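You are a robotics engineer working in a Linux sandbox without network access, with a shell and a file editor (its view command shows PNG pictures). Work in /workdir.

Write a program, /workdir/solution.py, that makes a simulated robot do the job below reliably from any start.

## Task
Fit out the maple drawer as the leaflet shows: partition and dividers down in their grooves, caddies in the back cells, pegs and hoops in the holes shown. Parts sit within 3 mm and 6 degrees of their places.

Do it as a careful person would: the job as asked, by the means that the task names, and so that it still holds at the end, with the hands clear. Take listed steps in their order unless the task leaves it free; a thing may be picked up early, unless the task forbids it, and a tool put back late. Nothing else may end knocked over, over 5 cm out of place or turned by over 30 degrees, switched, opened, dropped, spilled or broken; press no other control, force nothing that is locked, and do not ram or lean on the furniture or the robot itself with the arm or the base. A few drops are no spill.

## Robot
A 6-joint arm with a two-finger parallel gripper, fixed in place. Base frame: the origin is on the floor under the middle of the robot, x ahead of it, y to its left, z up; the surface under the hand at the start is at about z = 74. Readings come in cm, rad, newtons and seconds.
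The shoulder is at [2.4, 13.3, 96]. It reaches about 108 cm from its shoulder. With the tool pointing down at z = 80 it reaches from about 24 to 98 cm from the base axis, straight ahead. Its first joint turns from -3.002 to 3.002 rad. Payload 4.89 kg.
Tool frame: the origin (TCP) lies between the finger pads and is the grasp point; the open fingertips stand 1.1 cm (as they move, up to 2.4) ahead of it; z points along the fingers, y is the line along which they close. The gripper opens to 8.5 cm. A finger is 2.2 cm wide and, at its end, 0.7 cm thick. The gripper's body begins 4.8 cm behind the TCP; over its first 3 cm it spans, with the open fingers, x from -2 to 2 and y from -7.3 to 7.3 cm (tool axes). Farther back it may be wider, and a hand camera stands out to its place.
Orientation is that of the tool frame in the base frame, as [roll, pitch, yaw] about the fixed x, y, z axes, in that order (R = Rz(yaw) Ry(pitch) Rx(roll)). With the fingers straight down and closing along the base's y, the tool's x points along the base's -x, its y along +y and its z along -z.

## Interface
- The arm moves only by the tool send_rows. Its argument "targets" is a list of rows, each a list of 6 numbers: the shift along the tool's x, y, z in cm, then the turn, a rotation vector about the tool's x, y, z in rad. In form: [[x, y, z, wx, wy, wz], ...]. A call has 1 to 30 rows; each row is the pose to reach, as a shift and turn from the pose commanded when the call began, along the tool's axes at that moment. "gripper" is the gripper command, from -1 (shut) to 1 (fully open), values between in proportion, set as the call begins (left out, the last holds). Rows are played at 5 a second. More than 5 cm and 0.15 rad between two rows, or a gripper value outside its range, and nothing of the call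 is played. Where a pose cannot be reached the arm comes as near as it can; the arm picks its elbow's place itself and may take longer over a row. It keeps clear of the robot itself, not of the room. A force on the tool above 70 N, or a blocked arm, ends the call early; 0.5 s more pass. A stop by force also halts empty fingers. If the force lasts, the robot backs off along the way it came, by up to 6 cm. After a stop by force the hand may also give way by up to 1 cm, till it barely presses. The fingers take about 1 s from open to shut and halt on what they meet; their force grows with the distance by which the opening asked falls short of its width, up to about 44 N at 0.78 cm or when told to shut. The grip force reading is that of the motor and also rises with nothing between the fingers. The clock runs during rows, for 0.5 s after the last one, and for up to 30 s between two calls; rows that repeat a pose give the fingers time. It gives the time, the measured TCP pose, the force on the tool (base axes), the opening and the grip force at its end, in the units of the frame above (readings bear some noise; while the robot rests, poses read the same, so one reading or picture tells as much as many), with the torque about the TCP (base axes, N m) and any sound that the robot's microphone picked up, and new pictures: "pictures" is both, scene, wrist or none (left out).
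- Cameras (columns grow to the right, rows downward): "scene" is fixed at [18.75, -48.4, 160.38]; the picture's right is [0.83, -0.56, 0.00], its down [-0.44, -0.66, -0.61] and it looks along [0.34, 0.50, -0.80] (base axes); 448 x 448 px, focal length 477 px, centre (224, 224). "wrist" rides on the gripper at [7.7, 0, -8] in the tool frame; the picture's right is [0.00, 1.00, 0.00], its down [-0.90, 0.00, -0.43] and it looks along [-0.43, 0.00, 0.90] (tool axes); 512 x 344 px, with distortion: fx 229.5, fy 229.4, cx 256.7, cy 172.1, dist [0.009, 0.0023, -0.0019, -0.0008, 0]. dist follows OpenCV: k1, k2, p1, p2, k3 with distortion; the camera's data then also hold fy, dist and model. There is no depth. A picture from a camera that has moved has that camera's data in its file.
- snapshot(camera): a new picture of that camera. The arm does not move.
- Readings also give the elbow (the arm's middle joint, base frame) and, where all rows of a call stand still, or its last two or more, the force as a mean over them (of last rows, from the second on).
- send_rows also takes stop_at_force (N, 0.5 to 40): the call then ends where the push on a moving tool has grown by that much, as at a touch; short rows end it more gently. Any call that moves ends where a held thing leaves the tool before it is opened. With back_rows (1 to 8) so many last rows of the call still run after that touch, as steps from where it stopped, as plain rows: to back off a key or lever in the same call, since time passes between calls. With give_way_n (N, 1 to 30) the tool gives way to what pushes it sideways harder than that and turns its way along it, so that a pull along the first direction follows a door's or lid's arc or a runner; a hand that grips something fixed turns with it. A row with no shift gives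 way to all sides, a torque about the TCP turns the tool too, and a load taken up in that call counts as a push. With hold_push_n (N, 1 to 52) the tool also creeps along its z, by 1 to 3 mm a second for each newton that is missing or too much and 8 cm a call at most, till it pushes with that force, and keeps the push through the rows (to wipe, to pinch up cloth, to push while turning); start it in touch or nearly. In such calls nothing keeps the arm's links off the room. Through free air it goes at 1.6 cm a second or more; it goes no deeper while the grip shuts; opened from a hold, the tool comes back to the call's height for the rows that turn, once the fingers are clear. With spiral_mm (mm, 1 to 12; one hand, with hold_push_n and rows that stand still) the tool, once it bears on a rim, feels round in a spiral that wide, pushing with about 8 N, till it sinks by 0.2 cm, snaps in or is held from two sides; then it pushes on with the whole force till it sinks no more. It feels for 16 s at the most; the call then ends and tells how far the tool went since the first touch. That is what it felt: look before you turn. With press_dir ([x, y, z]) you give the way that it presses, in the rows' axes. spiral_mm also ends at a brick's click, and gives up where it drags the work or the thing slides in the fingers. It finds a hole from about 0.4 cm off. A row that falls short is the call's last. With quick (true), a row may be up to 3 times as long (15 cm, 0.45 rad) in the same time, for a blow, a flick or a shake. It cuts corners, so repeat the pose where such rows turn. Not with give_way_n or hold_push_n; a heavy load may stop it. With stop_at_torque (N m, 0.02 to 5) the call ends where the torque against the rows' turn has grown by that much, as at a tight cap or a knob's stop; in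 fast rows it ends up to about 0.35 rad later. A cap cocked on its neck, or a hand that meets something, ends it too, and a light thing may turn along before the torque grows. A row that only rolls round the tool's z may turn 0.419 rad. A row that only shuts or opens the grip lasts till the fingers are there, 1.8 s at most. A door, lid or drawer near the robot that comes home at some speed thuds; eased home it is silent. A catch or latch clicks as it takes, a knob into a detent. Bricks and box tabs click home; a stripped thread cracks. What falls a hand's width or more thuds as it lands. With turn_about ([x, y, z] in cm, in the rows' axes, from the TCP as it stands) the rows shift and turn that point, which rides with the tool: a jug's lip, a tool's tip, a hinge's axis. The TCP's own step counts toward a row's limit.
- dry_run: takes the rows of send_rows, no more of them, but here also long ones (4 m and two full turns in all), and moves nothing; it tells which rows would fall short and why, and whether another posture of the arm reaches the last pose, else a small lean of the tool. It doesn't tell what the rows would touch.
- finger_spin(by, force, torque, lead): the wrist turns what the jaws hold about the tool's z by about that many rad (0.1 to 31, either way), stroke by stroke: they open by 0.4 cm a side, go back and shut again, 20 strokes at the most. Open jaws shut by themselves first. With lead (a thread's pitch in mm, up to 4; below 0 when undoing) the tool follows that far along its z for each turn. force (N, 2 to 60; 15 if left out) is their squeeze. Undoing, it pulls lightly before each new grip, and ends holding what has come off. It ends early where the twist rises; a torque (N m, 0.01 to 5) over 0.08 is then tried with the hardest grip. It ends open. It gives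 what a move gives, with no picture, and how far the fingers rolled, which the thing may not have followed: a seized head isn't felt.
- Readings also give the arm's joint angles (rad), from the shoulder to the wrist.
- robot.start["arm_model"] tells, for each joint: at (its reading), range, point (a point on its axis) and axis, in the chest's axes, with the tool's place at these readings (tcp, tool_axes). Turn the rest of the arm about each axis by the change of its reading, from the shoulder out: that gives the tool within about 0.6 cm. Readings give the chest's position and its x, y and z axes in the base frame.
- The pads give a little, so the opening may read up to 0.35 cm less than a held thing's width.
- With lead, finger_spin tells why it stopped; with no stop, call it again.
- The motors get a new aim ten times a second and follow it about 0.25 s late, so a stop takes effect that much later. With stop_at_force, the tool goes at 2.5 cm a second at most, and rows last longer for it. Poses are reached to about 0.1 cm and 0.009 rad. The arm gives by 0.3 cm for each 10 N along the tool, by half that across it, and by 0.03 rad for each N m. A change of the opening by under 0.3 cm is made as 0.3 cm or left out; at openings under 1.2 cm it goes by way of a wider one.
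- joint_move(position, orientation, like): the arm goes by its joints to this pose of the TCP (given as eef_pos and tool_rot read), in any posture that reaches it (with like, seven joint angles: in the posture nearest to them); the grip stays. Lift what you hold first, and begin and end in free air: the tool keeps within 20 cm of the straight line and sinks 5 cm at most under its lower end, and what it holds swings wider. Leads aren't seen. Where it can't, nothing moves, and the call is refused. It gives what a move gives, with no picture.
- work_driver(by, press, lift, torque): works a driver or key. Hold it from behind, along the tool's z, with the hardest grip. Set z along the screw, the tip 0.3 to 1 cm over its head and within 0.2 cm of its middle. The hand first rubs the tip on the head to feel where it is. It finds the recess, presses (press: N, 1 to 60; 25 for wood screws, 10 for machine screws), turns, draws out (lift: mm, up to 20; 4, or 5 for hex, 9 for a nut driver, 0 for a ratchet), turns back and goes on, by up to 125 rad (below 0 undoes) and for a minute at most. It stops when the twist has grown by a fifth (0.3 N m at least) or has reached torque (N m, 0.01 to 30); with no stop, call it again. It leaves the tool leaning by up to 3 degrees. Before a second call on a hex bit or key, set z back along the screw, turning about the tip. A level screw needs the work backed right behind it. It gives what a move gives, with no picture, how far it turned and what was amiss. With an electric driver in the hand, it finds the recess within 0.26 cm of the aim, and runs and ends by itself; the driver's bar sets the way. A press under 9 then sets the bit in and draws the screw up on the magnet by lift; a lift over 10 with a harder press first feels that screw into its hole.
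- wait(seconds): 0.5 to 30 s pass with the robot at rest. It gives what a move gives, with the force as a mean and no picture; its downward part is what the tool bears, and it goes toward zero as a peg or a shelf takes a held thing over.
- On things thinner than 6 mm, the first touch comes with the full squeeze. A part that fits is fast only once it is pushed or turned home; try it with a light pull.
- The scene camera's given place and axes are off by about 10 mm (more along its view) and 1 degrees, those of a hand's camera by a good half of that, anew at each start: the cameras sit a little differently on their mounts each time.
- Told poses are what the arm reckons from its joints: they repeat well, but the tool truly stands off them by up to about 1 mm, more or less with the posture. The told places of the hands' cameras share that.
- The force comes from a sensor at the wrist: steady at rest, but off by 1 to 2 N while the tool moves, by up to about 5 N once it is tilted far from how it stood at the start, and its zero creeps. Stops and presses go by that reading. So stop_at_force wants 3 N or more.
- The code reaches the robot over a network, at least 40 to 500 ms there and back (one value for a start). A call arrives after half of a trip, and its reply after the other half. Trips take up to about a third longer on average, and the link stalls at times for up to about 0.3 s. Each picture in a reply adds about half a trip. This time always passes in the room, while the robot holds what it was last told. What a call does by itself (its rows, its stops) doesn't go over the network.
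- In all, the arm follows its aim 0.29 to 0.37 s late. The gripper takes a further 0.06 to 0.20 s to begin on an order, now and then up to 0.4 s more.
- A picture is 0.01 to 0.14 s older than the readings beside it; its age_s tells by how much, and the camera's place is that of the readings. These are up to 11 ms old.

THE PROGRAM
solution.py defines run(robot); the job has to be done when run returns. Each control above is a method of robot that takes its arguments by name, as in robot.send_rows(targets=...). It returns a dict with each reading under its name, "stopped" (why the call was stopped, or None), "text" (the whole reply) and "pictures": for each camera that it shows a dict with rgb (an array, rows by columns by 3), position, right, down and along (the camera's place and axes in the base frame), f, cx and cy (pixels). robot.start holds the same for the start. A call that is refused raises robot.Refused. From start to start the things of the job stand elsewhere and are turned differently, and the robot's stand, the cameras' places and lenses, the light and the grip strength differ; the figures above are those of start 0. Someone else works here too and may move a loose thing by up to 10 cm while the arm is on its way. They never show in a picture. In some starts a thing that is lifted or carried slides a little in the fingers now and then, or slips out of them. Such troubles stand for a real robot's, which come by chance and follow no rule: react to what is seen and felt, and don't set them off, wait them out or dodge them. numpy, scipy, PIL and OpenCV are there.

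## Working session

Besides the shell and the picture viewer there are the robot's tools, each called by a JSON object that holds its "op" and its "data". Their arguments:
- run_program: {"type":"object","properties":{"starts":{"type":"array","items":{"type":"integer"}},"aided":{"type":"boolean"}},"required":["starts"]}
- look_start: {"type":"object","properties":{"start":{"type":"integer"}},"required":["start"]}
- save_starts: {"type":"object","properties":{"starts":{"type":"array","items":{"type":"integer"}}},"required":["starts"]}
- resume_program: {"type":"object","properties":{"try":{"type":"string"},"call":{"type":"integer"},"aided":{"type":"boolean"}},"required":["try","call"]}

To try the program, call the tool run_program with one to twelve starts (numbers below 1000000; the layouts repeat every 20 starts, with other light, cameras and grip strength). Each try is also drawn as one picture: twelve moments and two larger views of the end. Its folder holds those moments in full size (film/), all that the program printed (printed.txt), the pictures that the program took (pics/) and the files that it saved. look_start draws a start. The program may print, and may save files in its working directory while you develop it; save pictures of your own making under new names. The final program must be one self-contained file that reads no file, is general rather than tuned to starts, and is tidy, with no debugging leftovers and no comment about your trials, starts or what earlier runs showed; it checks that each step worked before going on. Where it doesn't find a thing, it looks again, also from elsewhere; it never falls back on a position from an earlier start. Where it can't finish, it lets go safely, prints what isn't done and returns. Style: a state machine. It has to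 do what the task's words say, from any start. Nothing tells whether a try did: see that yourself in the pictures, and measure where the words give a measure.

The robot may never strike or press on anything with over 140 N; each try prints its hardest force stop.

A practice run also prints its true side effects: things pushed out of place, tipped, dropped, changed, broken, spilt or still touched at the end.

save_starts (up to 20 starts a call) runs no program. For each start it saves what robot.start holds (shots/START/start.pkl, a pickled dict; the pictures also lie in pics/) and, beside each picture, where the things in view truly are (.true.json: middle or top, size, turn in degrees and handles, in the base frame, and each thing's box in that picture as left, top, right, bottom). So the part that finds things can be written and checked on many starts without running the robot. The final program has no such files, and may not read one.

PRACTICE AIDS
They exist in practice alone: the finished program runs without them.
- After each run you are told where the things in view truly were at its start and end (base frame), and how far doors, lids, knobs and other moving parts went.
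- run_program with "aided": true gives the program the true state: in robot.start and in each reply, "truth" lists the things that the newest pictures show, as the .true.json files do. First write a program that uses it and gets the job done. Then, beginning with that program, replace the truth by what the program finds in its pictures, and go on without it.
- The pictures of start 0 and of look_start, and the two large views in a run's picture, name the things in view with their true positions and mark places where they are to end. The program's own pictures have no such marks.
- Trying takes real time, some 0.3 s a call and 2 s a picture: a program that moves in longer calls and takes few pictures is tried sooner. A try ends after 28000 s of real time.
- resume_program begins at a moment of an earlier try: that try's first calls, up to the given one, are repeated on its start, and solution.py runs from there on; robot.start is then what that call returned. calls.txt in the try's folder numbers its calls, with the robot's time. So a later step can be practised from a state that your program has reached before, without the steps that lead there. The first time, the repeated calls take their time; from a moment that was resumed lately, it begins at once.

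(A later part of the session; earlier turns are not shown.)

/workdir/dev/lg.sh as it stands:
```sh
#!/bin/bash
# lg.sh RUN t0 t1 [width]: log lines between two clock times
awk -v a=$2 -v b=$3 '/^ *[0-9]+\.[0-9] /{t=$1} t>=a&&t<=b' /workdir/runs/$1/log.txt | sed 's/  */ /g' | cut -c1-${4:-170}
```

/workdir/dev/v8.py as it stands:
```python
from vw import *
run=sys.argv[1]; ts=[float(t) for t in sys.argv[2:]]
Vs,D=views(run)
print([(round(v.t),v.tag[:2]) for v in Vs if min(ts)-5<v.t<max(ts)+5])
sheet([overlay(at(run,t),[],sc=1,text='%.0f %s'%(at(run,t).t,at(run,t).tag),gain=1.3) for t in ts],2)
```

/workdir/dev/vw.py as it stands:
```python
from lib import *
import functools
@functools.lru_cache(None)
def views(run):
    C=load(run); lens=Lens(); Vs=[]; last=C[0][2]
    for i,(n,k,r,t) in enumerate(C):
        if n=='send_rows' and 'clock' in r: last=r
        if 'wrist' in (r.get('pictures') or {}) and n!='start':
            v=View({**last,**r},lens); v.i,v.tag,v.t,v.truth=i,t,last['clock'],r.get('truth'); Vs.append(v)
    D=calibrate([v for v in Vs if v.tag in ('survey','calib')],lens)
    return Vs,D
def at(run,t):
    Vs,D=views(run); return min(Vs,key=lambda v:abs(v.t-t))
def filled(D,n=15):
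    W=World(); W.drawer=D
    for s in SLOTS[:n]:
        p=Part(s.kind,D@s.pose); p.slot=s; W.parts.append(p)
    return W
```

View /workdir/dev/t.png

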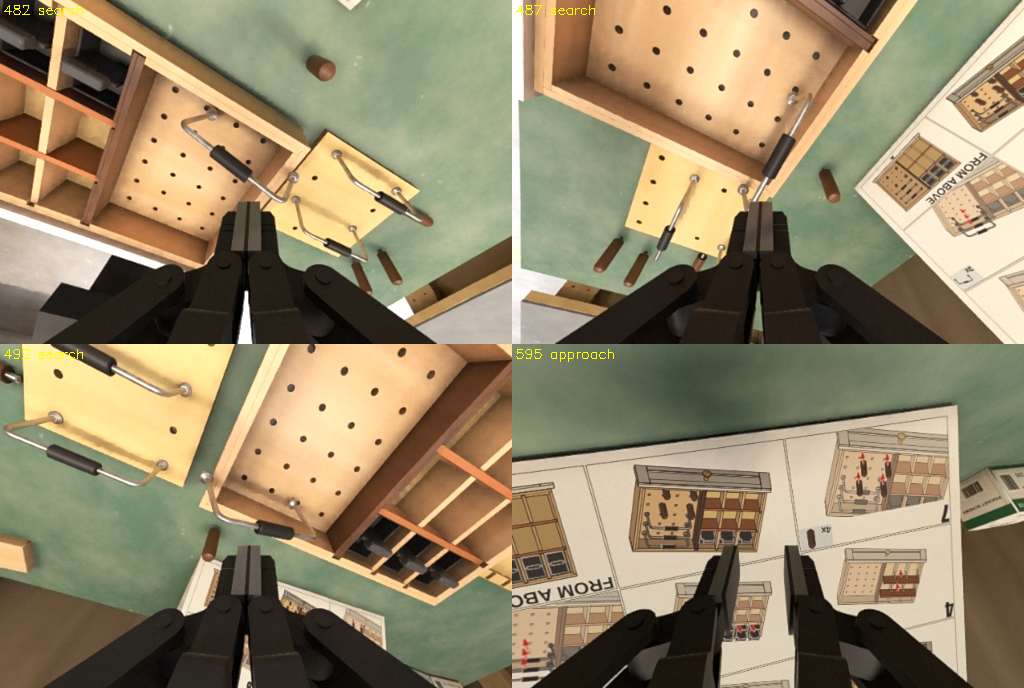

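```bash
cd /workdir; dev/lg.sh 026_start193 490 1070 130 | grep -v "drawer edges\|track board\|track leaflet\|sits [^h]\| or sup\|track peg\| pin \|track caddy\|chose [0-9] .*False$\|chose 0\|searched\| off " | cut -c1-120 | head -150
```

```text
 493.1 search hoop [70.08 -3.47 95.87] w 0.0
 sits hoop sup 0.37 col -0.62 [ 0.03 0.1 -0.07]
 sits hoop sup 0.36 col -0.27 [-0.05 -0.16 0.23]
 find hoop False 0.34,0.62/0.0
 find hoop False 0.35,0.62/0.0 0.40,0.06/0.0
 find hoop True 0.55,0.91/0.0* 0.60,0.72/0.0* 0.60,0.72/0.0* 0.53,0.88/0.0*
 find hoop True 0.55,0.88/0.0* 0.60,0.72/0.0* 0.60,0.72/0.0* 0.44,0.88/0.0*
 find hoop True 0.63,0.72/0.0* 0.63,0.72/0.0* 0.38,0.74/0.0*
 510.8 choose hoop [76.26 -5.58 98.93] w 0.0
 chose 1 [76.6 -0.47 79.78] [ 0. -0.1 0.99] True
 510.8 approach hoop [76.26 -5.58 98.93] w 0.0
 plan cost 2.59 grip [0. 0. 1.02] lean 0.10 open 3.4299999999999997 roll 1.42
 track hoop sup 0.57 col 0.95 n 158 step [-0. 0. -0.] 0.003 err [0. 0. 0.]
 527.0 grasp hoop [77.74 -0.49 90.95] w 3.4
 at pick [-0.03 -0.01 -0.02 4.69 0.01 -1.82] 
 track hoop sup 0.49 col 0.65 n 139 step [ 0.01 0.02 -0.03] 0.004 err [0. 0. 0.]
 closed 1.45 step [-0.01 -0. 0.01 0. -0. -0. ]
 535.2 carry hoop [77.07 -0.45 84.47] w 1.45
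 538.8 align hoop [76.29 -0.46 95.45] w 1.39
 swivel [0.01 0. 0.01] 42 err [0. 0. 0.]
 held hoop *0.63 [-0.02 0. 0.02 1.56] 0.65 [ 0.02 0. -0. -0.76] 0.63 [-0. 0. 0.02 -0.07] 0.63 [-0.02 0. 0.02 2.15] err [
 swivel [-0. -0. -0.] 42 err [0. 0. 0.]
 held hoop *0.60 [-0.15 0.01 -0.02 18.8 ] 0.61 [ 0.02 0. -0. -1.1 ] 0.62 [ 0. 0. 0.02 -0.14] 0.67 [-0.22 0. 0.08 26.72] 
 swivel [ 0. 0. -0.] 43 err [0. 0. 0.]
 held hoop *0.66 [-0.04 -0. 0.06 4.97] 0.64 [ 0.02 -0. 0. -1.01] 0.65 [-0. -0.01 0.07 -0.04] 0.68 [-0.07 -0. 0.09 8.19] 
 546.7 insert hoop [76.24 -0.23 86.66] w 1.39
 down 0.69 [0. 0.02] [0.3 0.3 0.6] [-0.06, 0.01, 0.01] stopped in row 10: the force on the tool changed b
 down 0.56 [0.02 0.13] [ 1.4 2.3 -0.4] [-0.07, -0.16, -0.06] stopped in row 2: the force on the tool changed by
 down 0.56 [0.05 0.06] [ 1.5 1.3 -0.6] [0.01, -0.1, -0.05] stopped in row 3: the force on the tool changed by
 down 0.43 [-0.02 0.19] [ 1.4 1.7 -0.4] [-0.14, -0.11, -0.05] stopped in row 3: the force on the tool changed by
 swivel [-0. -0.02 -0. ] 45 err [0. 0. 0.]
 held hoop *0.68 [ 0.08 -0. -0.03 -11.24] 0.63 [ 0.03 0. 0. -2.07] 0.59 [ 0. -0. 0.12 -1.2 ] 0.74 [ -0.01 -0.03 0.34 -11
 pins True [-0.02 -0.07 0.31] [-0.05 -0.07 0.53]
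 580.5 align hoop [76.18 -0.08 89.55] w 1.39
 swivel [ 0. -0.01 0.01] 48 err [0. 0. 0.]
 held hoop *0.64 [-0.04 -0. 0.06 2.69] 0.65 [ 0.02 0. -0.01 -0.96] 0.64 [ 0.01 -0. 0.05 -0.91] 0.64 [-0.06 -0. 0.09 4.61
 swivel [0. 0. 0.] 52 err [0. 0. 0.]
 held hoop *0.70 [-0.02 0. 0.02 1.82] 0.70 [ 0.02 0. -0. -1. ] 0.70 [-0. 0. 0.02 0.03] 0.70 [-0.03 0. 0.03 3.95] err [0.
 584.9 insert hoop [76.25 -0.26 86.75] w 1.39
 down 0.49 [ 0.03 -0.04] [0.3 0.4 0.9] [-0.11, -0.11, 0.15] stopped in row 10: the force on the tool changed b
 down -0.19 [-0.03 -0.03] [-0.1 -0.7 -0.6] [0.01, -0.03, 0.23] stopped in row 3: the force on the tool changed by
 swivel [-0.04 0. 0.01] 33 err [0. 0. 0.]
 held hoop 0.44 [-0. 0. -0. 3.63] 0.32 [ 0.21 -0. -0. 0.24] 0.45 [-0.01 -0.01 0.28 0.07] *0.69 [ -0.04 -0.02 0.23 -95.42
 pins True [-0.5 -0.92 -0.89] [-0.32 -0.89 0.18]
 601.2 align hoop [76.23 -0.29 89.61] w 1.45
 swivel [ 0.01 -0.01 0.01] 48 err [0. 0. 0.]
 held hoop *0.70 [-0.04 0. 0.05 3.6 ] 0.71 [ 0.01 0. -0. -1.07] 0.68 [-0. -0. 0.04 -0.56] 0.70 [-0.06 0. 0.07 5.62] err 
 swivel [-0. 0. -0.] 52 err [0. 0. 0.]
 held hoop *0.69 [-0.01 -0. 0.01 1.36] 0.68 [ 0.02 -0. -0. -1.07] 0.67 [-0. 0. 0.02 -0.05] 0.69 [-0.01 -0. 0.01 1.53] er
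 605.4 insert hoop [76.2 -0.2 86.73] w 1.39
 down 0.56 [0.02 0.01] [0.1 0.6 0.5] [-0.1, -0.05, -0.02] stopped in row 10: the force on the tool changed b
 down 0.43 [0.07 0.13] [1.3 1.6 0.3] [-0.07, -0.11, -0.03] stopped in row 3: the force on the tool changed by
 down 0.43 [-0.04 0.13] [1.4 1.7 0. ] [-0.17, -0.14, -0.05] stopped in row 3: the force on the tool changed by
 down 0.29 [0.04 0.22] [1.2 1. 0.4] [-0.06, -0.14, -0.04] stopped in row 3: the force on the tool changed by
 swivel [-0.02 -0.02 -0. ] 48 err [0. 0. 0.]
 held hoop *0.62 [ 0.07 -0. -0.03 -10.63] 0.62 [ 0.04 -0. -0.01 -2.5 ] 0.59 [ 0. -0. 0.11 -1.26] 0.73 [ 0.08 -0.02 0.13 
 pins True [-0.05 -0.04 0.12] [-0.18 -0.03 0.43]
 637.8 carry hoop [76.29 -0.1 89.54] w 1.39
 642.3 align hoop [ 71.05 -23.99 95.84] w 1.39
 swivel [-0.05 -0.01 0.01] 27 err [0. 0. 0.]
 held hoop *0.42 [ 0. -0. 0. -11.1] 0.44 [-0.31 -0.02 0. 0.34] 0.39 [ 0. -0. 0.02 0.08] 0.48 [ -0.11 -0.04 0.63 -200.89]
 swivel [ 0.04 -0.02 0. ] 50 err [0. 0. 0.]
 held hoop *0.65 [ 0.02 0. 0.01 -5.19] 0.63 [ 0.03 0. -0.01 -1.95] 0.60 [ 0. 0. 0.05 -1.29] 0.65 [ 0.02 0. 0.01 -5.63] e
 swivel [ 0. 0. -0.] 58 err [0. 0. 0.]
 held hoop *0.72 [-0. 0. -0. 0.15] 0.72 [ 0.02 0. -0.01 -1.21] 0.72 [-0. -0. 0.03 0.09] 0.72 [-0. -0. 0. 0.24] err [0. 0
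 650.2 insert hoop [ 71.09 -23.87 85.84] w 1.39
 down -0.14 [ 0.01 -0.01] [ 0.3 -0.4 -0.7] [-0.09, 0.07, 0.01] stopped in row 3: the force on the tool changed by
 swivel [0.01 0.01 0. ] 58 err [0. 0. 0.]
 held hoop *0.74 [-0.02 0. 0. 3.64] 0.74 [ 0.02 0. -0.01 -0.46] 0.74 [-0.01 0. 0.01 1.16] 0.75 [ -0.09 -0.01 0.27 -74.09
 pins True [0.07 0.09 0.01] [ 0.09 0.09 -0.2 ]
 656.9 centre hoop [ 71.01 -23.87 83.66] w 1.39
 656.9 release hoop [ 71.01 -23.87 83.66] w 1.39
 track hoop sup 0.60 col 0.99 n 160 step [-0.06 0.07 -0. ] 0.025 err [0. 0. 0.]
 662.4 choose hoop [ 71. -24.16 91.27] w 2.4
 662.4 review hoop [ 71. -24.16 91.27] w 2.4
 track hoop sup 0.75 col 0.66 n 623 step [0.03 0.08 0. ] 0.010 err [0. 0. 0.]
 track hoop sup 0.37 col 0.75 n 715 step [-0. -0.02 -0. ] 0.009 err [0. 0. 0.]
 track hoop sup 0.62 col 0.78 n 829 step [ 0.01 -0.01 0. ] 0.004 err [0. 0. 0.]
 681.3 choose hoop [ 78.9 -4.3 101.73] w 2.4
 chose 2 [73.15 -7.19 79.43] [-0.17 0.23 0.96] True
 681.3 approach hoop [ 78.9 -4.3 101.73] w 2.4
 plan cost 8.32 grip [-6.45 1.35 -1. ] lean 0.49 open 2.6 roll 0.16
 track hoop sup 0.47 col 0.98 n 225 step [-0. -0.09 -0.28] 0.076 err [0. 0. 0.]
 692.6 grasp hoop [78.79 -5.11 89.17] w 2.4
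 at pick [-0.06 -0.04 0.03 0.44 1. -0.88] 
 track hoop sup 0.52 col 0.78 n 119 step [ 0.02 -0.02 -0.04] 0.052 err [0. 0. 0.]
 closed 0.59 step [ 0.1 -0.01 0.12 0.02 -0.04 -0.03]
 701.2 carry hoop [76.69 -2.51 83.41] w 0.59
 711.4 align hoop [ 79.53 -30.44 94.69] w 0.59
 swivel [0.01 0.01 0.05] 26 err [0. 0. 0.]
 held hoop *0.58 [-0.03 -0.02 0.06 27.98] 0.35 [-0.32 -0.06 -0.03 -0.07] 0.54 [-0.16 -0.21 0.15 0.02] 0.62 [ -0. -0.01 -
 swivel [-0. 0. -0.] 31 err [0. 0. 0.]
 held hoop *0.58 [ 0.03 0.02 -0.02 2.49] 0.37 [-0.32 0.03 0. -0.71] 0.58 [-0.14 -0.18 0.16 -0.12] 0.69 [ 0.15 -0.03 0.02
 swivel [-0. 0. 0.01] 34 err [0. 0. 0.]
 held hoop *0.59 [ 0.03 0.02 -0.03 -2.22] 0.33 [-0.35 0.02 -0.03 -0.32] 0.60 [-0.09 -0.07 0.08 -0.14] 0.70 [ 0.11 -0.07 
 719.3 insert hoop [ 79.47 -30.24 83.83] w 0.59
 down 0.98 [0.06 0. ] [-0.1 -0.9 -0.5] [-0.01, -0.08, 0.08] stopped in row 8: the force on the tool changed by
 down 0.96 [-0.09 0. ] [ 0.3 -0.2 -0.7] [-0.03, -0.02, 0.04] stopped in row 4: the force on the tool changed by
 down 0.92 [ 0.12 -0.08] [-0.1 -0.7 -0.8] [0.03, -0.09, 0.07] stopped in row 3: the force on the tool changed by
 down 0.74 [0.02 0.05] [-0.7 -0.6 -0.8] [-0.01, -0.09, 0.06] stopped in row 3: the force on the tool changed by
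 750.7 align hoop [ 79.43 -30.15 86.66] w 0.59
 swivel [-0.01 0. -0.07] 10 err [0. 0. 0.]
 held hoop *0.36 [0.05 0.01 0.03 1.08] 0.40 [ 0.34 0.01 0.01 -1.29] 0.39 [-1.18 0.01 1.49 0.82] 0.46 [-0.93 -0.06 1.19 5
 swivel [-0.01 0. 0.01] 22 err [0. 0. 0.]
 held hoop *0.51 [-0.02 -0.04 0.07 5.81] 0.43 [ 0.27 -0.01 -0.04 -0.66] 0.42 [-0.76 -0.03 1.05 0.69] 0.56 [ 0.18 -0.07 0
 swivel [-0.01 -0. 0. ] 29 err [0. 0. 0.]
 held hoop *0.54 [-0. -0.02 0.03 1.34] 0.49 [ 0.27 0.03 -0.03 -0.55] 0.46 [-0.86 -0.09 1.17 -0.94] 0.55 [ 0.19 -0.06 0. 
 758.0 insert hoop [ 79.35 -30.58 83.9 ] w 0.59
 down 0.64 [-0.01 0.01] [ 0.3 -0.9 -0.7] [0.02, -0.06, 0.09] stopped in row 10: the force on the tool changed b
 down 0.53 [-0.01 0.03] [ 0.1 -0.9 -0.7] [0.02, 0.04, 0.09] stopped in row 3: the force on the tool changed by
 down 0.37 [-0.02 -0. ] [-0.5 -0.4 -1.1] [0.04, -0.06, 0.07] stopped in row 3: the force on the tool changed by
 down 0.24 [-0. -0.01] [-0.3 -0.8 0.2] [0.0, -0.08, 0.07] stopped in row 3: the force on the tool changed by
 swivel [-0.01 0. -0.05] 14 err [0. 0. 0.]
 held hoop *0.35 [0.03 0.03 0.04 9.83] 0.37 [ 0.29 -0.01 -0.01 -0.09] 0.32 [-1.45 0.08 1.8 -0.08] 0.43 [ 0.11 -0. -0.16 
 pins True [ 0.38 -0.1 0.22] [ 0.87 -0.11 0.23]
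 790.7 carry hoop [ 79.26 -30.61 86.73] w 0.59
 800.3 align hoop [ 73.76 -47.34 93.28] w 0.59
 swivel [ 0. 0. -0.12] 2 err [0. 0. 0.]
 held hoop *0.12 [-0.01 0.07 0.06 -7.73] 0.21 [-0.53 -0.08 0.04 0. ] 0.15 [-1.42 -0.03 1.31 -0.02] 0.32 [ -0.9 -0.02 0.5
 swivel [ 0. 0. -0.15] -3 err [0. 0. 0.]
 held hoop *0.15 [-0.03 0.09 0.07 -3.51] 0.26 [-0.41 -0.03 -0.09 -0.01] 0.18 [-1.17 0.02 1.01 -0.04] 0.31 [ -0.92 -0.03 
 805.4 insert hoop [ 73.84 -47.49 83.26] w 0.59
 down -0.56 [ 0.04 -0.01] [ 0.7 -1.4 -0.7] [0.12, 0.09, 0.18] 
 swivel [ 0.01 -0. -0.15] 1 err [0. 0. 0.]
 held hoop *0.21 [-0.04 0.09 0.09 3.82] 0.24 [-0.53 -0.07 0.04 0.07] 0.24 [-1.01 -0.02 0.87 -0.03] 0.31 [ -1.19 -0.01 0.
 pins False [ 0.06 0.02 -0.58] [ 0.02 -0.03 -0.54]
 816.2 align hoop [ 73.82 -47.45 86.06] w 0.59
 swivel [ 0. 0. -0.12] 2 err [0. 0. 0.]
 held hoop *0.18 [-0.04 0.06 0.08 3.69] 0.24 [-0.53 -0.04 0.04 0.04] 0.21 [-1.05 -0.04 0.83 -0.03] 0.32 [ -0.91 0. 0.58 
 swivel [ 0.01 0. -0.15] 1 err [0. 0. 0.]
 held hoop *0.15 [-0.02 0.09 0.08 -9.4 ] 0.23 [-0.41 -0.09 -0.11 0.01] 0.20 [-1.07 -0.03 0.84 0.04] 0.26 [ -0.93 -0.01 0
 820.6 insert hoop [ 73.79 -47.47 83.32] w 0.59
 down -0.49 [0.02 0.04] [ 0.1 -2. -0.8] [0.21, 0.04, 0.16] 
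 827.5 centre hoop [ 73.77 -47.38 80.71] w 0.59
 827.5 release hoop [ 73.77 -47.38 80.71] w 0.59
 track hoop sup 0.20 col -0.42 n 248 step [-0.04 -0.02 -0. ] 0.029 err [0. 0. 0.]
 LOSE [ 70.39 -51.04 86.38] None None
 831.7 search hoop [ 70.39 -51.04 86.38] w 1.6
 track hoop sup 0.74 col 0.87 n 739 step [ 0.03 -0.08 0.02] 0.006 err [0. 0. 0.]
 find hoop True
 sits hoop sup 0.17 col 0.00 [ 0. -0. 0.01]
 sits hoop sup 0.54 col 0.78 [-0.05 0.01 -0.03]
 851.2 choose hoop [ 69.87 -46.45 100.4 ] w 1.6
 851.2 review hoop [ 69.87 -46.45 100.4 ] w 1.6
 track hoop sup 0.72 col 0.80 n 850 step [-0.02 0.07 -0. ] 0.003 err [0. 0. 0.]
 track hoop sup 0.41 col -1.00 n 637 step [ 0.03 0.01 -0.04] 0.003 err [0. 0. 0.]
 sits hoop sup 0.64 col 0.82 [ 0.04 0.03 -0.07]
 sits hoop sup 0.14 col -1.00 [ 0.29 -0. 0.2 ]
 sits hoop sup 0.09 col -0.99 [ 0.35 -0.06 -0.02]
 877.4 choose hoop [ 77.26 -5.17 101.16] w 1.6
```

```bash
cd /workdir; dev/lg.sh 026_start193 877 1240 130 | grep -v "drawer edges\|track board\|track leaflet\|sits [^h]\| or sup\|track peg\| pin \|track caddy\|chose [1-6] .*False$\|chose 0\|searched\| off \|held\|swivel" | cut -c1-120 | head -90; cd dev; python v8.py 026_start193 801 836 841 846
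```

```text
 877.4 choose hoop [ 77.26 -5.17 101.16] w 1.6
 877.4 search hoop [ 77.26 -5.17 101.16] w 1.6
 track hoop sup 0.77 col 0.76 n 462 step [ 0. -0.01 -0. ] 0.002 err [0. 0. 0.]
 sits hoop sup 0.63 col 0.86 [ 0.06 0.01 -0.11]
 find hoop True 0.49,0.80/0.0* 0.38,0.77/0.0*
 902.8 choose hoop [72.3 -0.94 96.19] w 1.6
 chose 1 [95.31 4.35 76.33] [-0.06 -0.95 0.3 ] False [ 71.01 -23.83 79.02] [ 0. -0. 1.] True
 902.8 approach hoop [72.3 -0.94 96.19] w 1.6
 plan cost 0.50 grip [0. 0. 1.02] lean 0.00 open 3.4299999999999997 roll -2.10
 track hoop sup 0.64 col 0.83 n 153 step [ 0.04 -0.01 0. ] 0.008 err [0. 0. 0.]
 917.2 grasp hoop [ 71.01 -23.8 90.24] w 3.4
 at pick [-0.01 0.05 0.01 -5. -2.5 -1.94] 
 track hoop sup 0.73 col -0.53 n 144 step [-0.01 0.02 0.01] 0.006 err [0. 0. 0.]
 closed 1.45 step [-0.03 0.07 -0.01 -0. -0. 0. ]
 924.9 carry hoop [ 71.11 -23.83 83.75] w 1.45
 929.6 align hoop [76.22 -0.44 95.97] w 1.45
 933.9 insert hoop [76.21 -0.44 86.58] w 1.45
 down -0.05 [0.03 0.03] [0.5 0.6 0.8] [-0.07, 0.08, 0.0] stopped in row 3: the force on the tool changed by
 940.1 centre hoop [76.25 -0.42 84.44] w 1.39
 940.1 release hoop [76.25 -0.42 84.44] w 1.39
 sits hoop sup 0.64 col 0.81 [-0.04 -0.02 -0.07]
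 944.3 choose hoop [76.23 -0.43 91.88] w 2.4
 chose 6 [95.31 4.35 76.33] [-0.06 -0.95 0.3 ] True
 944.3 approach hoop [76.23 -0.43 91.88] w 2.4
 plan cost 9.43 grip [-6.45 -1.27 -1.48] lean 0.42 open 2.6 roll 0.01
 track hoop sup 0.37 col 0.99 n 82 step [ 0.16 0.02 -0.19] 0.097 err [0. 0. 0.]
 963.6 grasp hoop [89.88 -0.71 84.48] w 2.4
 at pick [ 0.04 -0. 1.55 -5.78 2.19 -1.88] stopped in row 5: the force on the tool changed by as much a
 track hoop sup 0.34 col 0.93 n 80 step [ 0.08 -0. -0.02] 0.057 err [0. 0. 0.]
 LOSE [89.23 -1.22 86.07] None None
 971.4 search hoop [89.23 -1.22 86.07] w 2.4
 sits hoop sup 0.67 col 0.66 [-0.04 -0.11 0.01]
 find hoop False
 find hoop False 0.42,0.49/0.0
 sits hoop sup 0.18 col -1.00 [-0.38 0.01 0.03]
 992.6 choose hoop [93.98 1.69 98.07] w 2.4
 992.6 search hoop [93.98 1.69 98.07] w 2.4
 sits hoop sup 0.64 col 0.50 [-0.06 -0.05 -0.04]
 find hoop False
 find hoop False
 sits hoop sup 0.20 col -1.00 [-0.21 0.03 0.1 ]
1019.3 choose hoop [93.93 5.05 98.42] w 2.4
1019.3 search hoop [93.93 5.05 98.42] w 2.4
 sits hoop sup 0.56 col 0.72 [-0.04 -0.01 -0.07]
 sits hoop sup 0.62 col 0.75 [ 0.03 -0.01 -0.03]
 find hoop False 0.39,0.81/0.0 0.39,0.74/0.0 0.41,0.45/0.0 0.41,0.32/0.0
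 find hoop False 0.38,0.85/0.0 0.42,0.31/0.0 0.37,0.41/0.0 0.35,0.45/0.0
 find hoop False 0.38,0.85/0.0 0.42,0.27/0.0
 find hoop True 0.45,0.77/0.0* 0.39,0.73/0.0* 0.35,0.76/0.0*
 sits hoop sup 0.15 col -0.98 [-0.35 -0.12 0.05]
1065.4 choose hoop [ 54.11 52.87 104.51] w 2.4
1065.4 search hoop [ 54.11 52.87 104.51] w 2.4
 sits hoop sup 0.62 col 0.92 [-0.05 -0.01 -0.04]
 sits hoop sup 0.64 col 0.88 [ 0.05 0.03 -0.04]
 sits hoop sup 0.11 col -1.00 [-0.38 -0.01 -0.03]
1106.5 choose hoop [69.75 12.07 98.94] w 2.4
1106.5 search hoop [69.75 12.07 98.94] w 2.4
 sits hoop sup 0.66 col 0.69 [-0.05 -0.08 -0.02]
 find hoop False
 find hoop False
 find hoop True
 sits hoop sup 0.18 col -1.00 [-0.34 0.01 0.04]
1130.5 choose hoop [ 93.84 1.4 100.26] w 2.4
1130.5 search hoop [ 93.84 1.4 100.26] w 2.4
 sits hoop sup 0.62 col 0.47 [-0.06 -0.06 -0.04]
 find hoop False
 find hoop False
 sits hoop sup 0.15 col -1.00 [-0.17 0.01 0.06]
1157.8 choose hoop [93.53 4.63 97.33] w 2.4
1157.8 search hoop [93.53 4.63 97.33] w 2.4
 sits hoop sup 0.57 col 0.78 [-0.06 -0.01 -0.06]
 sits hoop sup 0.60 col 0.79 [ 0.04 -0. -0.04]
 find hoop False 0.43,0.88/0.0 0.41,0.84/0.0 0.38,0.52/0.0 0.43,0.35/0.0
 find hoop False 0.42,0.87/0.0 0.41,0.81/0.0 0.35,0.49/0.0 0.36,0.42/0.0
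 find hoop False 0.36,0.86/0.0 0.37,0.51/0.0 0.37,0.42/0.0 0.32,0.51/0.0
 find hoop True 0.37,0.72/0.0*
 sits hoop sup 0.13 col -0.97 [-0.35 -0.13 0.07]
1203.0 choose hoop [ 54.03 52.84 104.43] w 2.4
1203.0 search hoop [ 54.03 52.84 104.43] w 2.4
GIVE UP could not find a hoop that can be taken
1222.5 choose hoop [ 54.01 52.84 104.42] w 2.4
 chose 1 [ 57.3 -33.89 77.61] [ 0. -0. 1.] True [ 52.44 -33.96 77.62] [-0. -0. 1.] True [ 52.11 -38.77 77.62] [-0. -0. 1
1222.5 approach peg [ 54.01 52.84 104.42] w 2.4
 plan cost 0.27 grip [0. 0. 0.25] lean 0.00 open 3.9699999999999998 roll -0.72
1230.3 grasp peg [ 57.24 -33.93 88.22] w 4.0
 at pick [ 0.01 -0.01 -0.04 -0.6 -0.57 2.72] 
 closed 1.96 step [-0.01 -0.01 -0.05 -0. -0. 0. ]
1238.3 carry peg [ 57.3 -33.83 81.71] w 1.96
[(800, 'al'), (805, 'al'), (812, 'in'), (816, 'al'), (821, 'al'), (832, 're'), (836, 'se'), (841, 'se'), (846, 'se')]
```

View /workdir/dev/t.png

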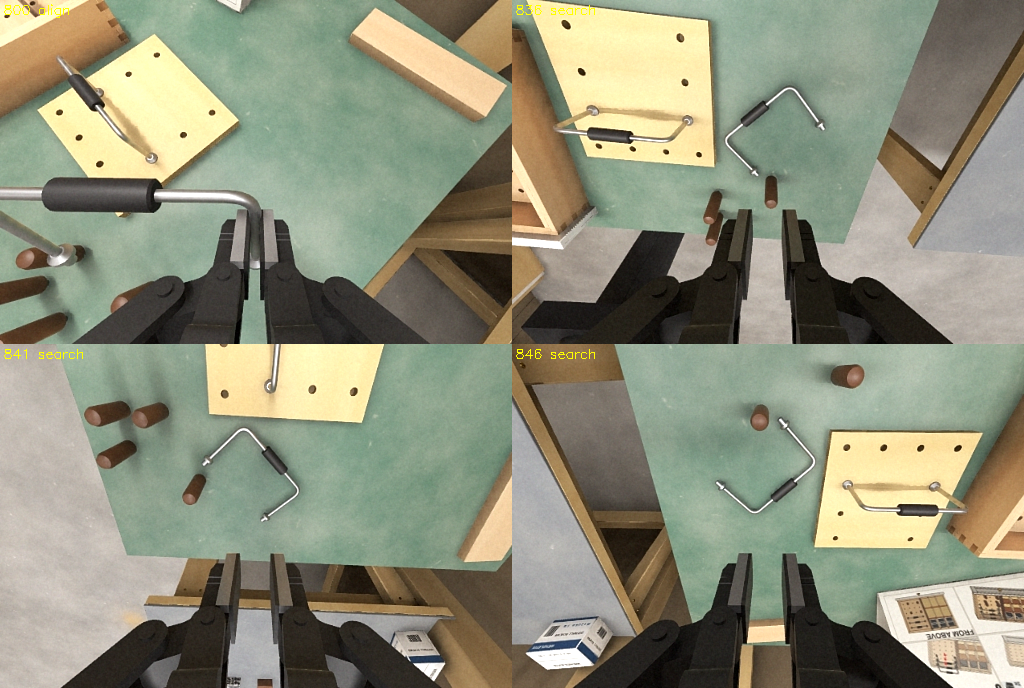

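```bash
cd /workdir/dev; export OMP_NUM_THREADS=1 OPENBLAS_NUM_THREADS=1; ls ../runs | cut -c1-3 | uniq -c | tail -9; sed -n 1,49p ../src/c_camera.py; cat ../src/d_fit.py | sed -n 1,80p; cat rec.py
```

```text
      4 018
     12 019
      6 020
      8 021
     12 022
      8 023
      6 024
     12 025
      6 026

# ------------------------------------------------------------------------------ pictures

class Lens:
    """What is learnt about the hand camera: how it sits off its told pose, and how it sees the table's green."""

    def __init__(self):
        self.mount, self.green = np.zeros(6), np.zeros(3, np.float32)


class View:
    """One picture of the hand camera."""

    def __init__(self, reply, lens):
        data = reply["pictures"]["wrist"]
        self.rgb = np.asarray(data["rgb"])
        self.lens = lens
        self.width = reply["width"]
        self.tool = tool_pose(reply)
        left, _, right = np.linalg.svd(np.array([data["right"], data["down"], data["along"]]).T)
        self.told = Frame(data["position"], left @ right)
        self.focal = np.array([data["f"], data.get("fy", data["f"])])
        self.centre = np.array([data["cx"], data["cy"]])
        self.dist = np.array(data.get("dist", np.zeros(5)), float)
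        self.size = np.array(self.rgb.shape[1::-1])

    @property
    def camera(self):
        return self.told.nudged(self.lens.mount)

    def distort(self, xy):
        k1, k2, p1, p2, k3 = self.dist
        x, y = xy[..., 0], xy[..., 1]
        r2 = np.minimum(x * x + y * y, 4.0)
        scale = 1 + r2 * (k1 + r2 * (k2 + r2 * k3))
        return np.stack([x * scale + 2 * p1 * x * y + p2 * (r2 + 2 * x * x),
                         y * scale + 2 * p2 * x * y + p1 * (r2 + 2 * y * y)], -1)

    def project(self, points):
        local = self.camera.local(points)
        return self.distort(local[..., :2] / np.maximum(local[..., 2:], 0.1)) * self.focal + self.centre

    def rays(self, pixels):
        """The directions of these pixels, scaled to a depth of one."""
        xy = seen = (np.asarray(pixels, float) - self.centre) / self.focal
        for _ in range(3):
            xy = xy + seen - self.distort(xy)
        return np.concatenate([xy, np.ones_like(xy[..., :1])], -1) @ self.camera.R.T


def edge_strength(view, slopes, nx, ny):
    """How fast the colour changes along a normal, and how much that looks like an edge across it."""
    crossing = norm(slopes[..., :3] * nx + slopes[..., 3:6] * ny)
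    running = norm(slopes[..., :3] * ny - slopes[..., 3:6] * nx)
    return crossing, np.maximum(crossing - 1.5 * running - view.grain, 0) / slopes[..., 6]


def edge_profile(view, pixels, normals, reach):
    """The edge strength at half-pixel steps along each point's normal."""
    steps = np.arange(-reach, reach + 0.1, 0.5)
    slopes = sample(view.slopes, pixels[:, None] + steps[:, None] * normals[:, None])
    return steps, *edge_strength(view, slopes, normals[:, :1, None], normals[:, 1:, None])


def seen_outline(view, shape, pose, screen):
    """The outline points that the view shows, in the shape's frame, with their pixels and normals."""
    eye = view.camera.p
    points, directions = shape.outline(pose.local(eye))
    world = pose(points)
    pixels = view.project(world)
    along = view.project(pose(points + 0.05 * directions)) - pixels
    keep = view.shows(pixels) & (view.camera.local(world)[:, 2] > 3)
    keep &= norm(along) > 0.012 * view.focal[0] / norm(world - eye)
    keep[keep] = screen.first_hit(eye, world[keep]) >= 1
    return points[keep], pixels[keep], unit(along[keep])[:, ::-1] * [1, -1]


def edge_hits(views, shape, pose, screen, flatness=0.0):
    """For each outline point, from 0 to 1: how well it lies on an edge. With a flatness, only where it runs across."""
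    hits = []
    for view in views:
        _, pixels, normals = seen_outline(view, shape, pose, screen)
        flat = np.abs(normals[:, 1]) >= flatness
        steps, crossing, strength = edge_profile(view, pixels[flat], normals[flat], 2.0)
        peak = crossing.argmax(1)
        hits += list(np.minimum(strength[np.arange(len(peak)), peak] / 0.04, 1) * (np.abs(steps[peak]) < 1.2))
    return np.array(hits)


def edge_support(views, shape, pose, screen=Solid()):
    """The share of a shape's outline that lies on edges of the pictures."""
    hits = edge_hits(views, shape, pose, screen)
    return hits.sum() / max(len(hits), 25)


def fit_edges(views, shape, pose, spread, reaches=(6, 3, 2), screen=Solid(), swivel=np.zeros(6)):
    """Move a shape till its outline lies on the pictures' edges.

    `spread` is how far it is likely to be from the given pose, along and about its own axes.
    `swivel` is a further shift and turn in one that it may well have made.
    """
    expected, stiffness = pose, np.linalg.inv(np.diag(np.maximum(spread, 1e-4) ** 2) + np.outer(swivel, swivel))
    for reach in reaches:
        slopes, offsets, weights = [np.zeros((0, 6))], [[]], [[]]
        for view in views:
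            points, pixels, normals = seen_outline(view, shape, pose, screen)
            steps, crossing, strength = edge_profile(view, pixels, normals, reach + 0.5)
            before, here, after = crossing[:, :-2], crossing[:, 1:-1], crossing[:, 2:]
            merit = np.sqrt(strength[:, 1:-1]) * ((here > before) & (here >= after))
            merit *= np.exp(-0.7 * (steps[1:-1] / reach) ** 2)
            best = np.arange(len(points)), merit.argmax(1)
            fraction = (before - after)[best] / np.minimum((before - 2 * here + after)[best], -1e-6)
            offsets.append(steps[1:-1][best[1]] + 0.25 * np.clip(fraction, -1, 1))
            weights.append(np.minimum(merit[best] ** 2 / 0.06, 1))
            slopes.append(np.stack([((view.project(pose.nudged(step)(points)) - pixels) * normals).sum(1) / 1e-3
                                    for step in 1e-3 * np.eye(6)], 1))
        slopes, offsets, weights = map(np.concatenate, (slopes, offsets, weights))
        step, pull = np.zeros(6), pose.step_to(expected)
        for scale in np.geomspace(reach, max(0.5, reach / 4), 6):
            trust = weights / (1 + ((offsets - slopes @ step) / scale) ** 2) ** 2
            weighted = slopes.T * trust
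            step = np.linalg.solve(weighted @ slopes + stiffness, weighted @ offsets + stiffness @ pull)
        pose = pose.nudged(step)
    return pose

import pickle,glob,os
def load(key):
    run=key if os.path.isdir(key) else sorted(glob.glob(f'/workdir/runs/*{key}*'))[-1]
    if os.path.exists(run+'/calls.pkl'): return pickle.load(open(run+'/calls.pkl','rb'))
    out=[]
    for name in sorted(glob.glob(run+'/calls*.pks')):
        f=open(name,'rb')
        while True:
            try: out.append(pickle.load(f))
            except Exception: break
    return out
```

```bash
cd /workdir; ls; ls dev; cat dev/mk.sh; wc -l src/*.py; diff -r src dev/src_026 && echo same
```

```text
dev
log.txt
pics
runs
shots
solution.py
src
start0
a1.py
a2.py
a3.py
a4.py
a5.py
a6.py
a7.py
base.py
base2.py
build.sh
c0.npy
c1.py
c2.py
c3.py
c4.py
cache
cal0.py
cal_007.pkl
cal_008_start28.pkl
cal_008_start29.pkl
cal_008_start30.pkl
cal_008_start31.pkl
cal_008_start32.pkl
cal_008_start33.pkl
cal_008_start34.pkl
cal_008_start35.pkl
cal_008_start36.pkl
cal_008_start37.pkl
cal_008_start38.pkl
cal_008_start39.pkl
cal_s40.pkl
cal_s41.pkl
cal_s42.pkl
cal_s43.pkl
cal_s44.pkl
cal_s45.pkl
cal_s46.pkl
cal_s47.pkl
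cal_s48.pkl
cal_s49.pkl
cal_s50.pkl
cal_s51.pkl
cal_s52.pkl
cal_s53.pkl
cal_s54.pkl
cal_s55.pkl
cal_s56.pkl
cal_s57.pkl
cal_s58.pkl
cal_s59.pkl
col.py
cols.pkl
d1.py
d2.py
d3.py
d4.py
d5.py
d6.py
d7.py
d8.py
data.py
devlog.py
drop.py
e.py
e1.py
e2.py
e3.py
e4.py
ed.py
ev.sh
exp1.py
exp2.py
exp3.py
exp4.py
f1.py
fake.py
fs.py
g1.py
g2.py
g25.txt
g3.py
gap.py
geo.py
gp.py
held.pkl
kin.py
kinds.py
lg.sh
lib.py
m1.py
m2.py
m3.py
m4.py
m5.py
m6.py
m_a.png
m_b.png
mk.sh
mont.py
o.txt
o1.txt
o2.txt
o3.txt
p1.py
p2.py
p3.py
p4.py
p5.py
pegs.pkl
pegw.pkl
q1.py
q2.py
q3.py
r1.txt
r2.txt
rec.py
rp.py
s1.py
s2.py
s3.py
set_all.py
set_b.py
set_g.py
set_s.py
set_x.py
show.py
showc.py
sim.py
src_013
src_015
src_019
src_020
src_021
src_022
src_023
src_024
src_025
src_026
st1.py
st2.py
st3.py
st4.py
st5.py
st6.py
st7.py
sum1.py
sv.py
t.png
t1.png
t1.py
t10.py
t11.py
t12.py
t13.py
t14.py
t15.py
t15a.txt
t15b.txt
t16.py
t17.py
t18.py
t19.py
t2.png
t2.py
t3.png
t3.py
t4.png
t4.py
t5.py
t6.py
t7.py
t8.py
t9.py
tail.py
u1.py
u10.py
u11.py
u12.py
u13.py
u14.py
u2.py
u3.py
u4.py
u5.py
u6.py
u7.py
u8.py
u9.py
v1.py
v10.py
v2.py
v3.py
v4.py
v5.py
v6.py
v7.py
v8.py
v9.py
vw.py
w.py
w_40.pkl
w_41.pkl
w_42.pkl
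w_43.pkl
w_44.pkl
w_45.pkl
w_46.pkl
w_47.pkl
w_48.pkl
w_49.pkl
w_a.png
w_b.png
x1.py
#!/bin/bash
# mk.sh dev|final [extra dev files]
cd /workdir; F="src/a_base.py src/b_arm.py src/b2_shapes.py src/c_camera.py src/d_fit.py src/e_drawer.py src/f_search.py src/g_world.py src/h_plan.py src/i_job.py"
m=$1; shift
if [ $m = dev ]; then cat $F dev/devlog.py "$@" dev/tail.py > solution.py; else cat $F | grep -v '#dev$' > solution.py; fi
python -c "compile(open('solution.py').read(),'s','exec')"; wc -l solution.py
   111 src/a_base.py
   211 src/b2_shapes.py
   122 src/b_arm.py
   117 src/c_camera.py
    76 src/d_fit.py
    82 src/e_drawer.py
   201 src/f_search.py
   477 src/g_world.py
   319 src/h_plan.py
   460 src/i_job.py
  2176 total
same
```

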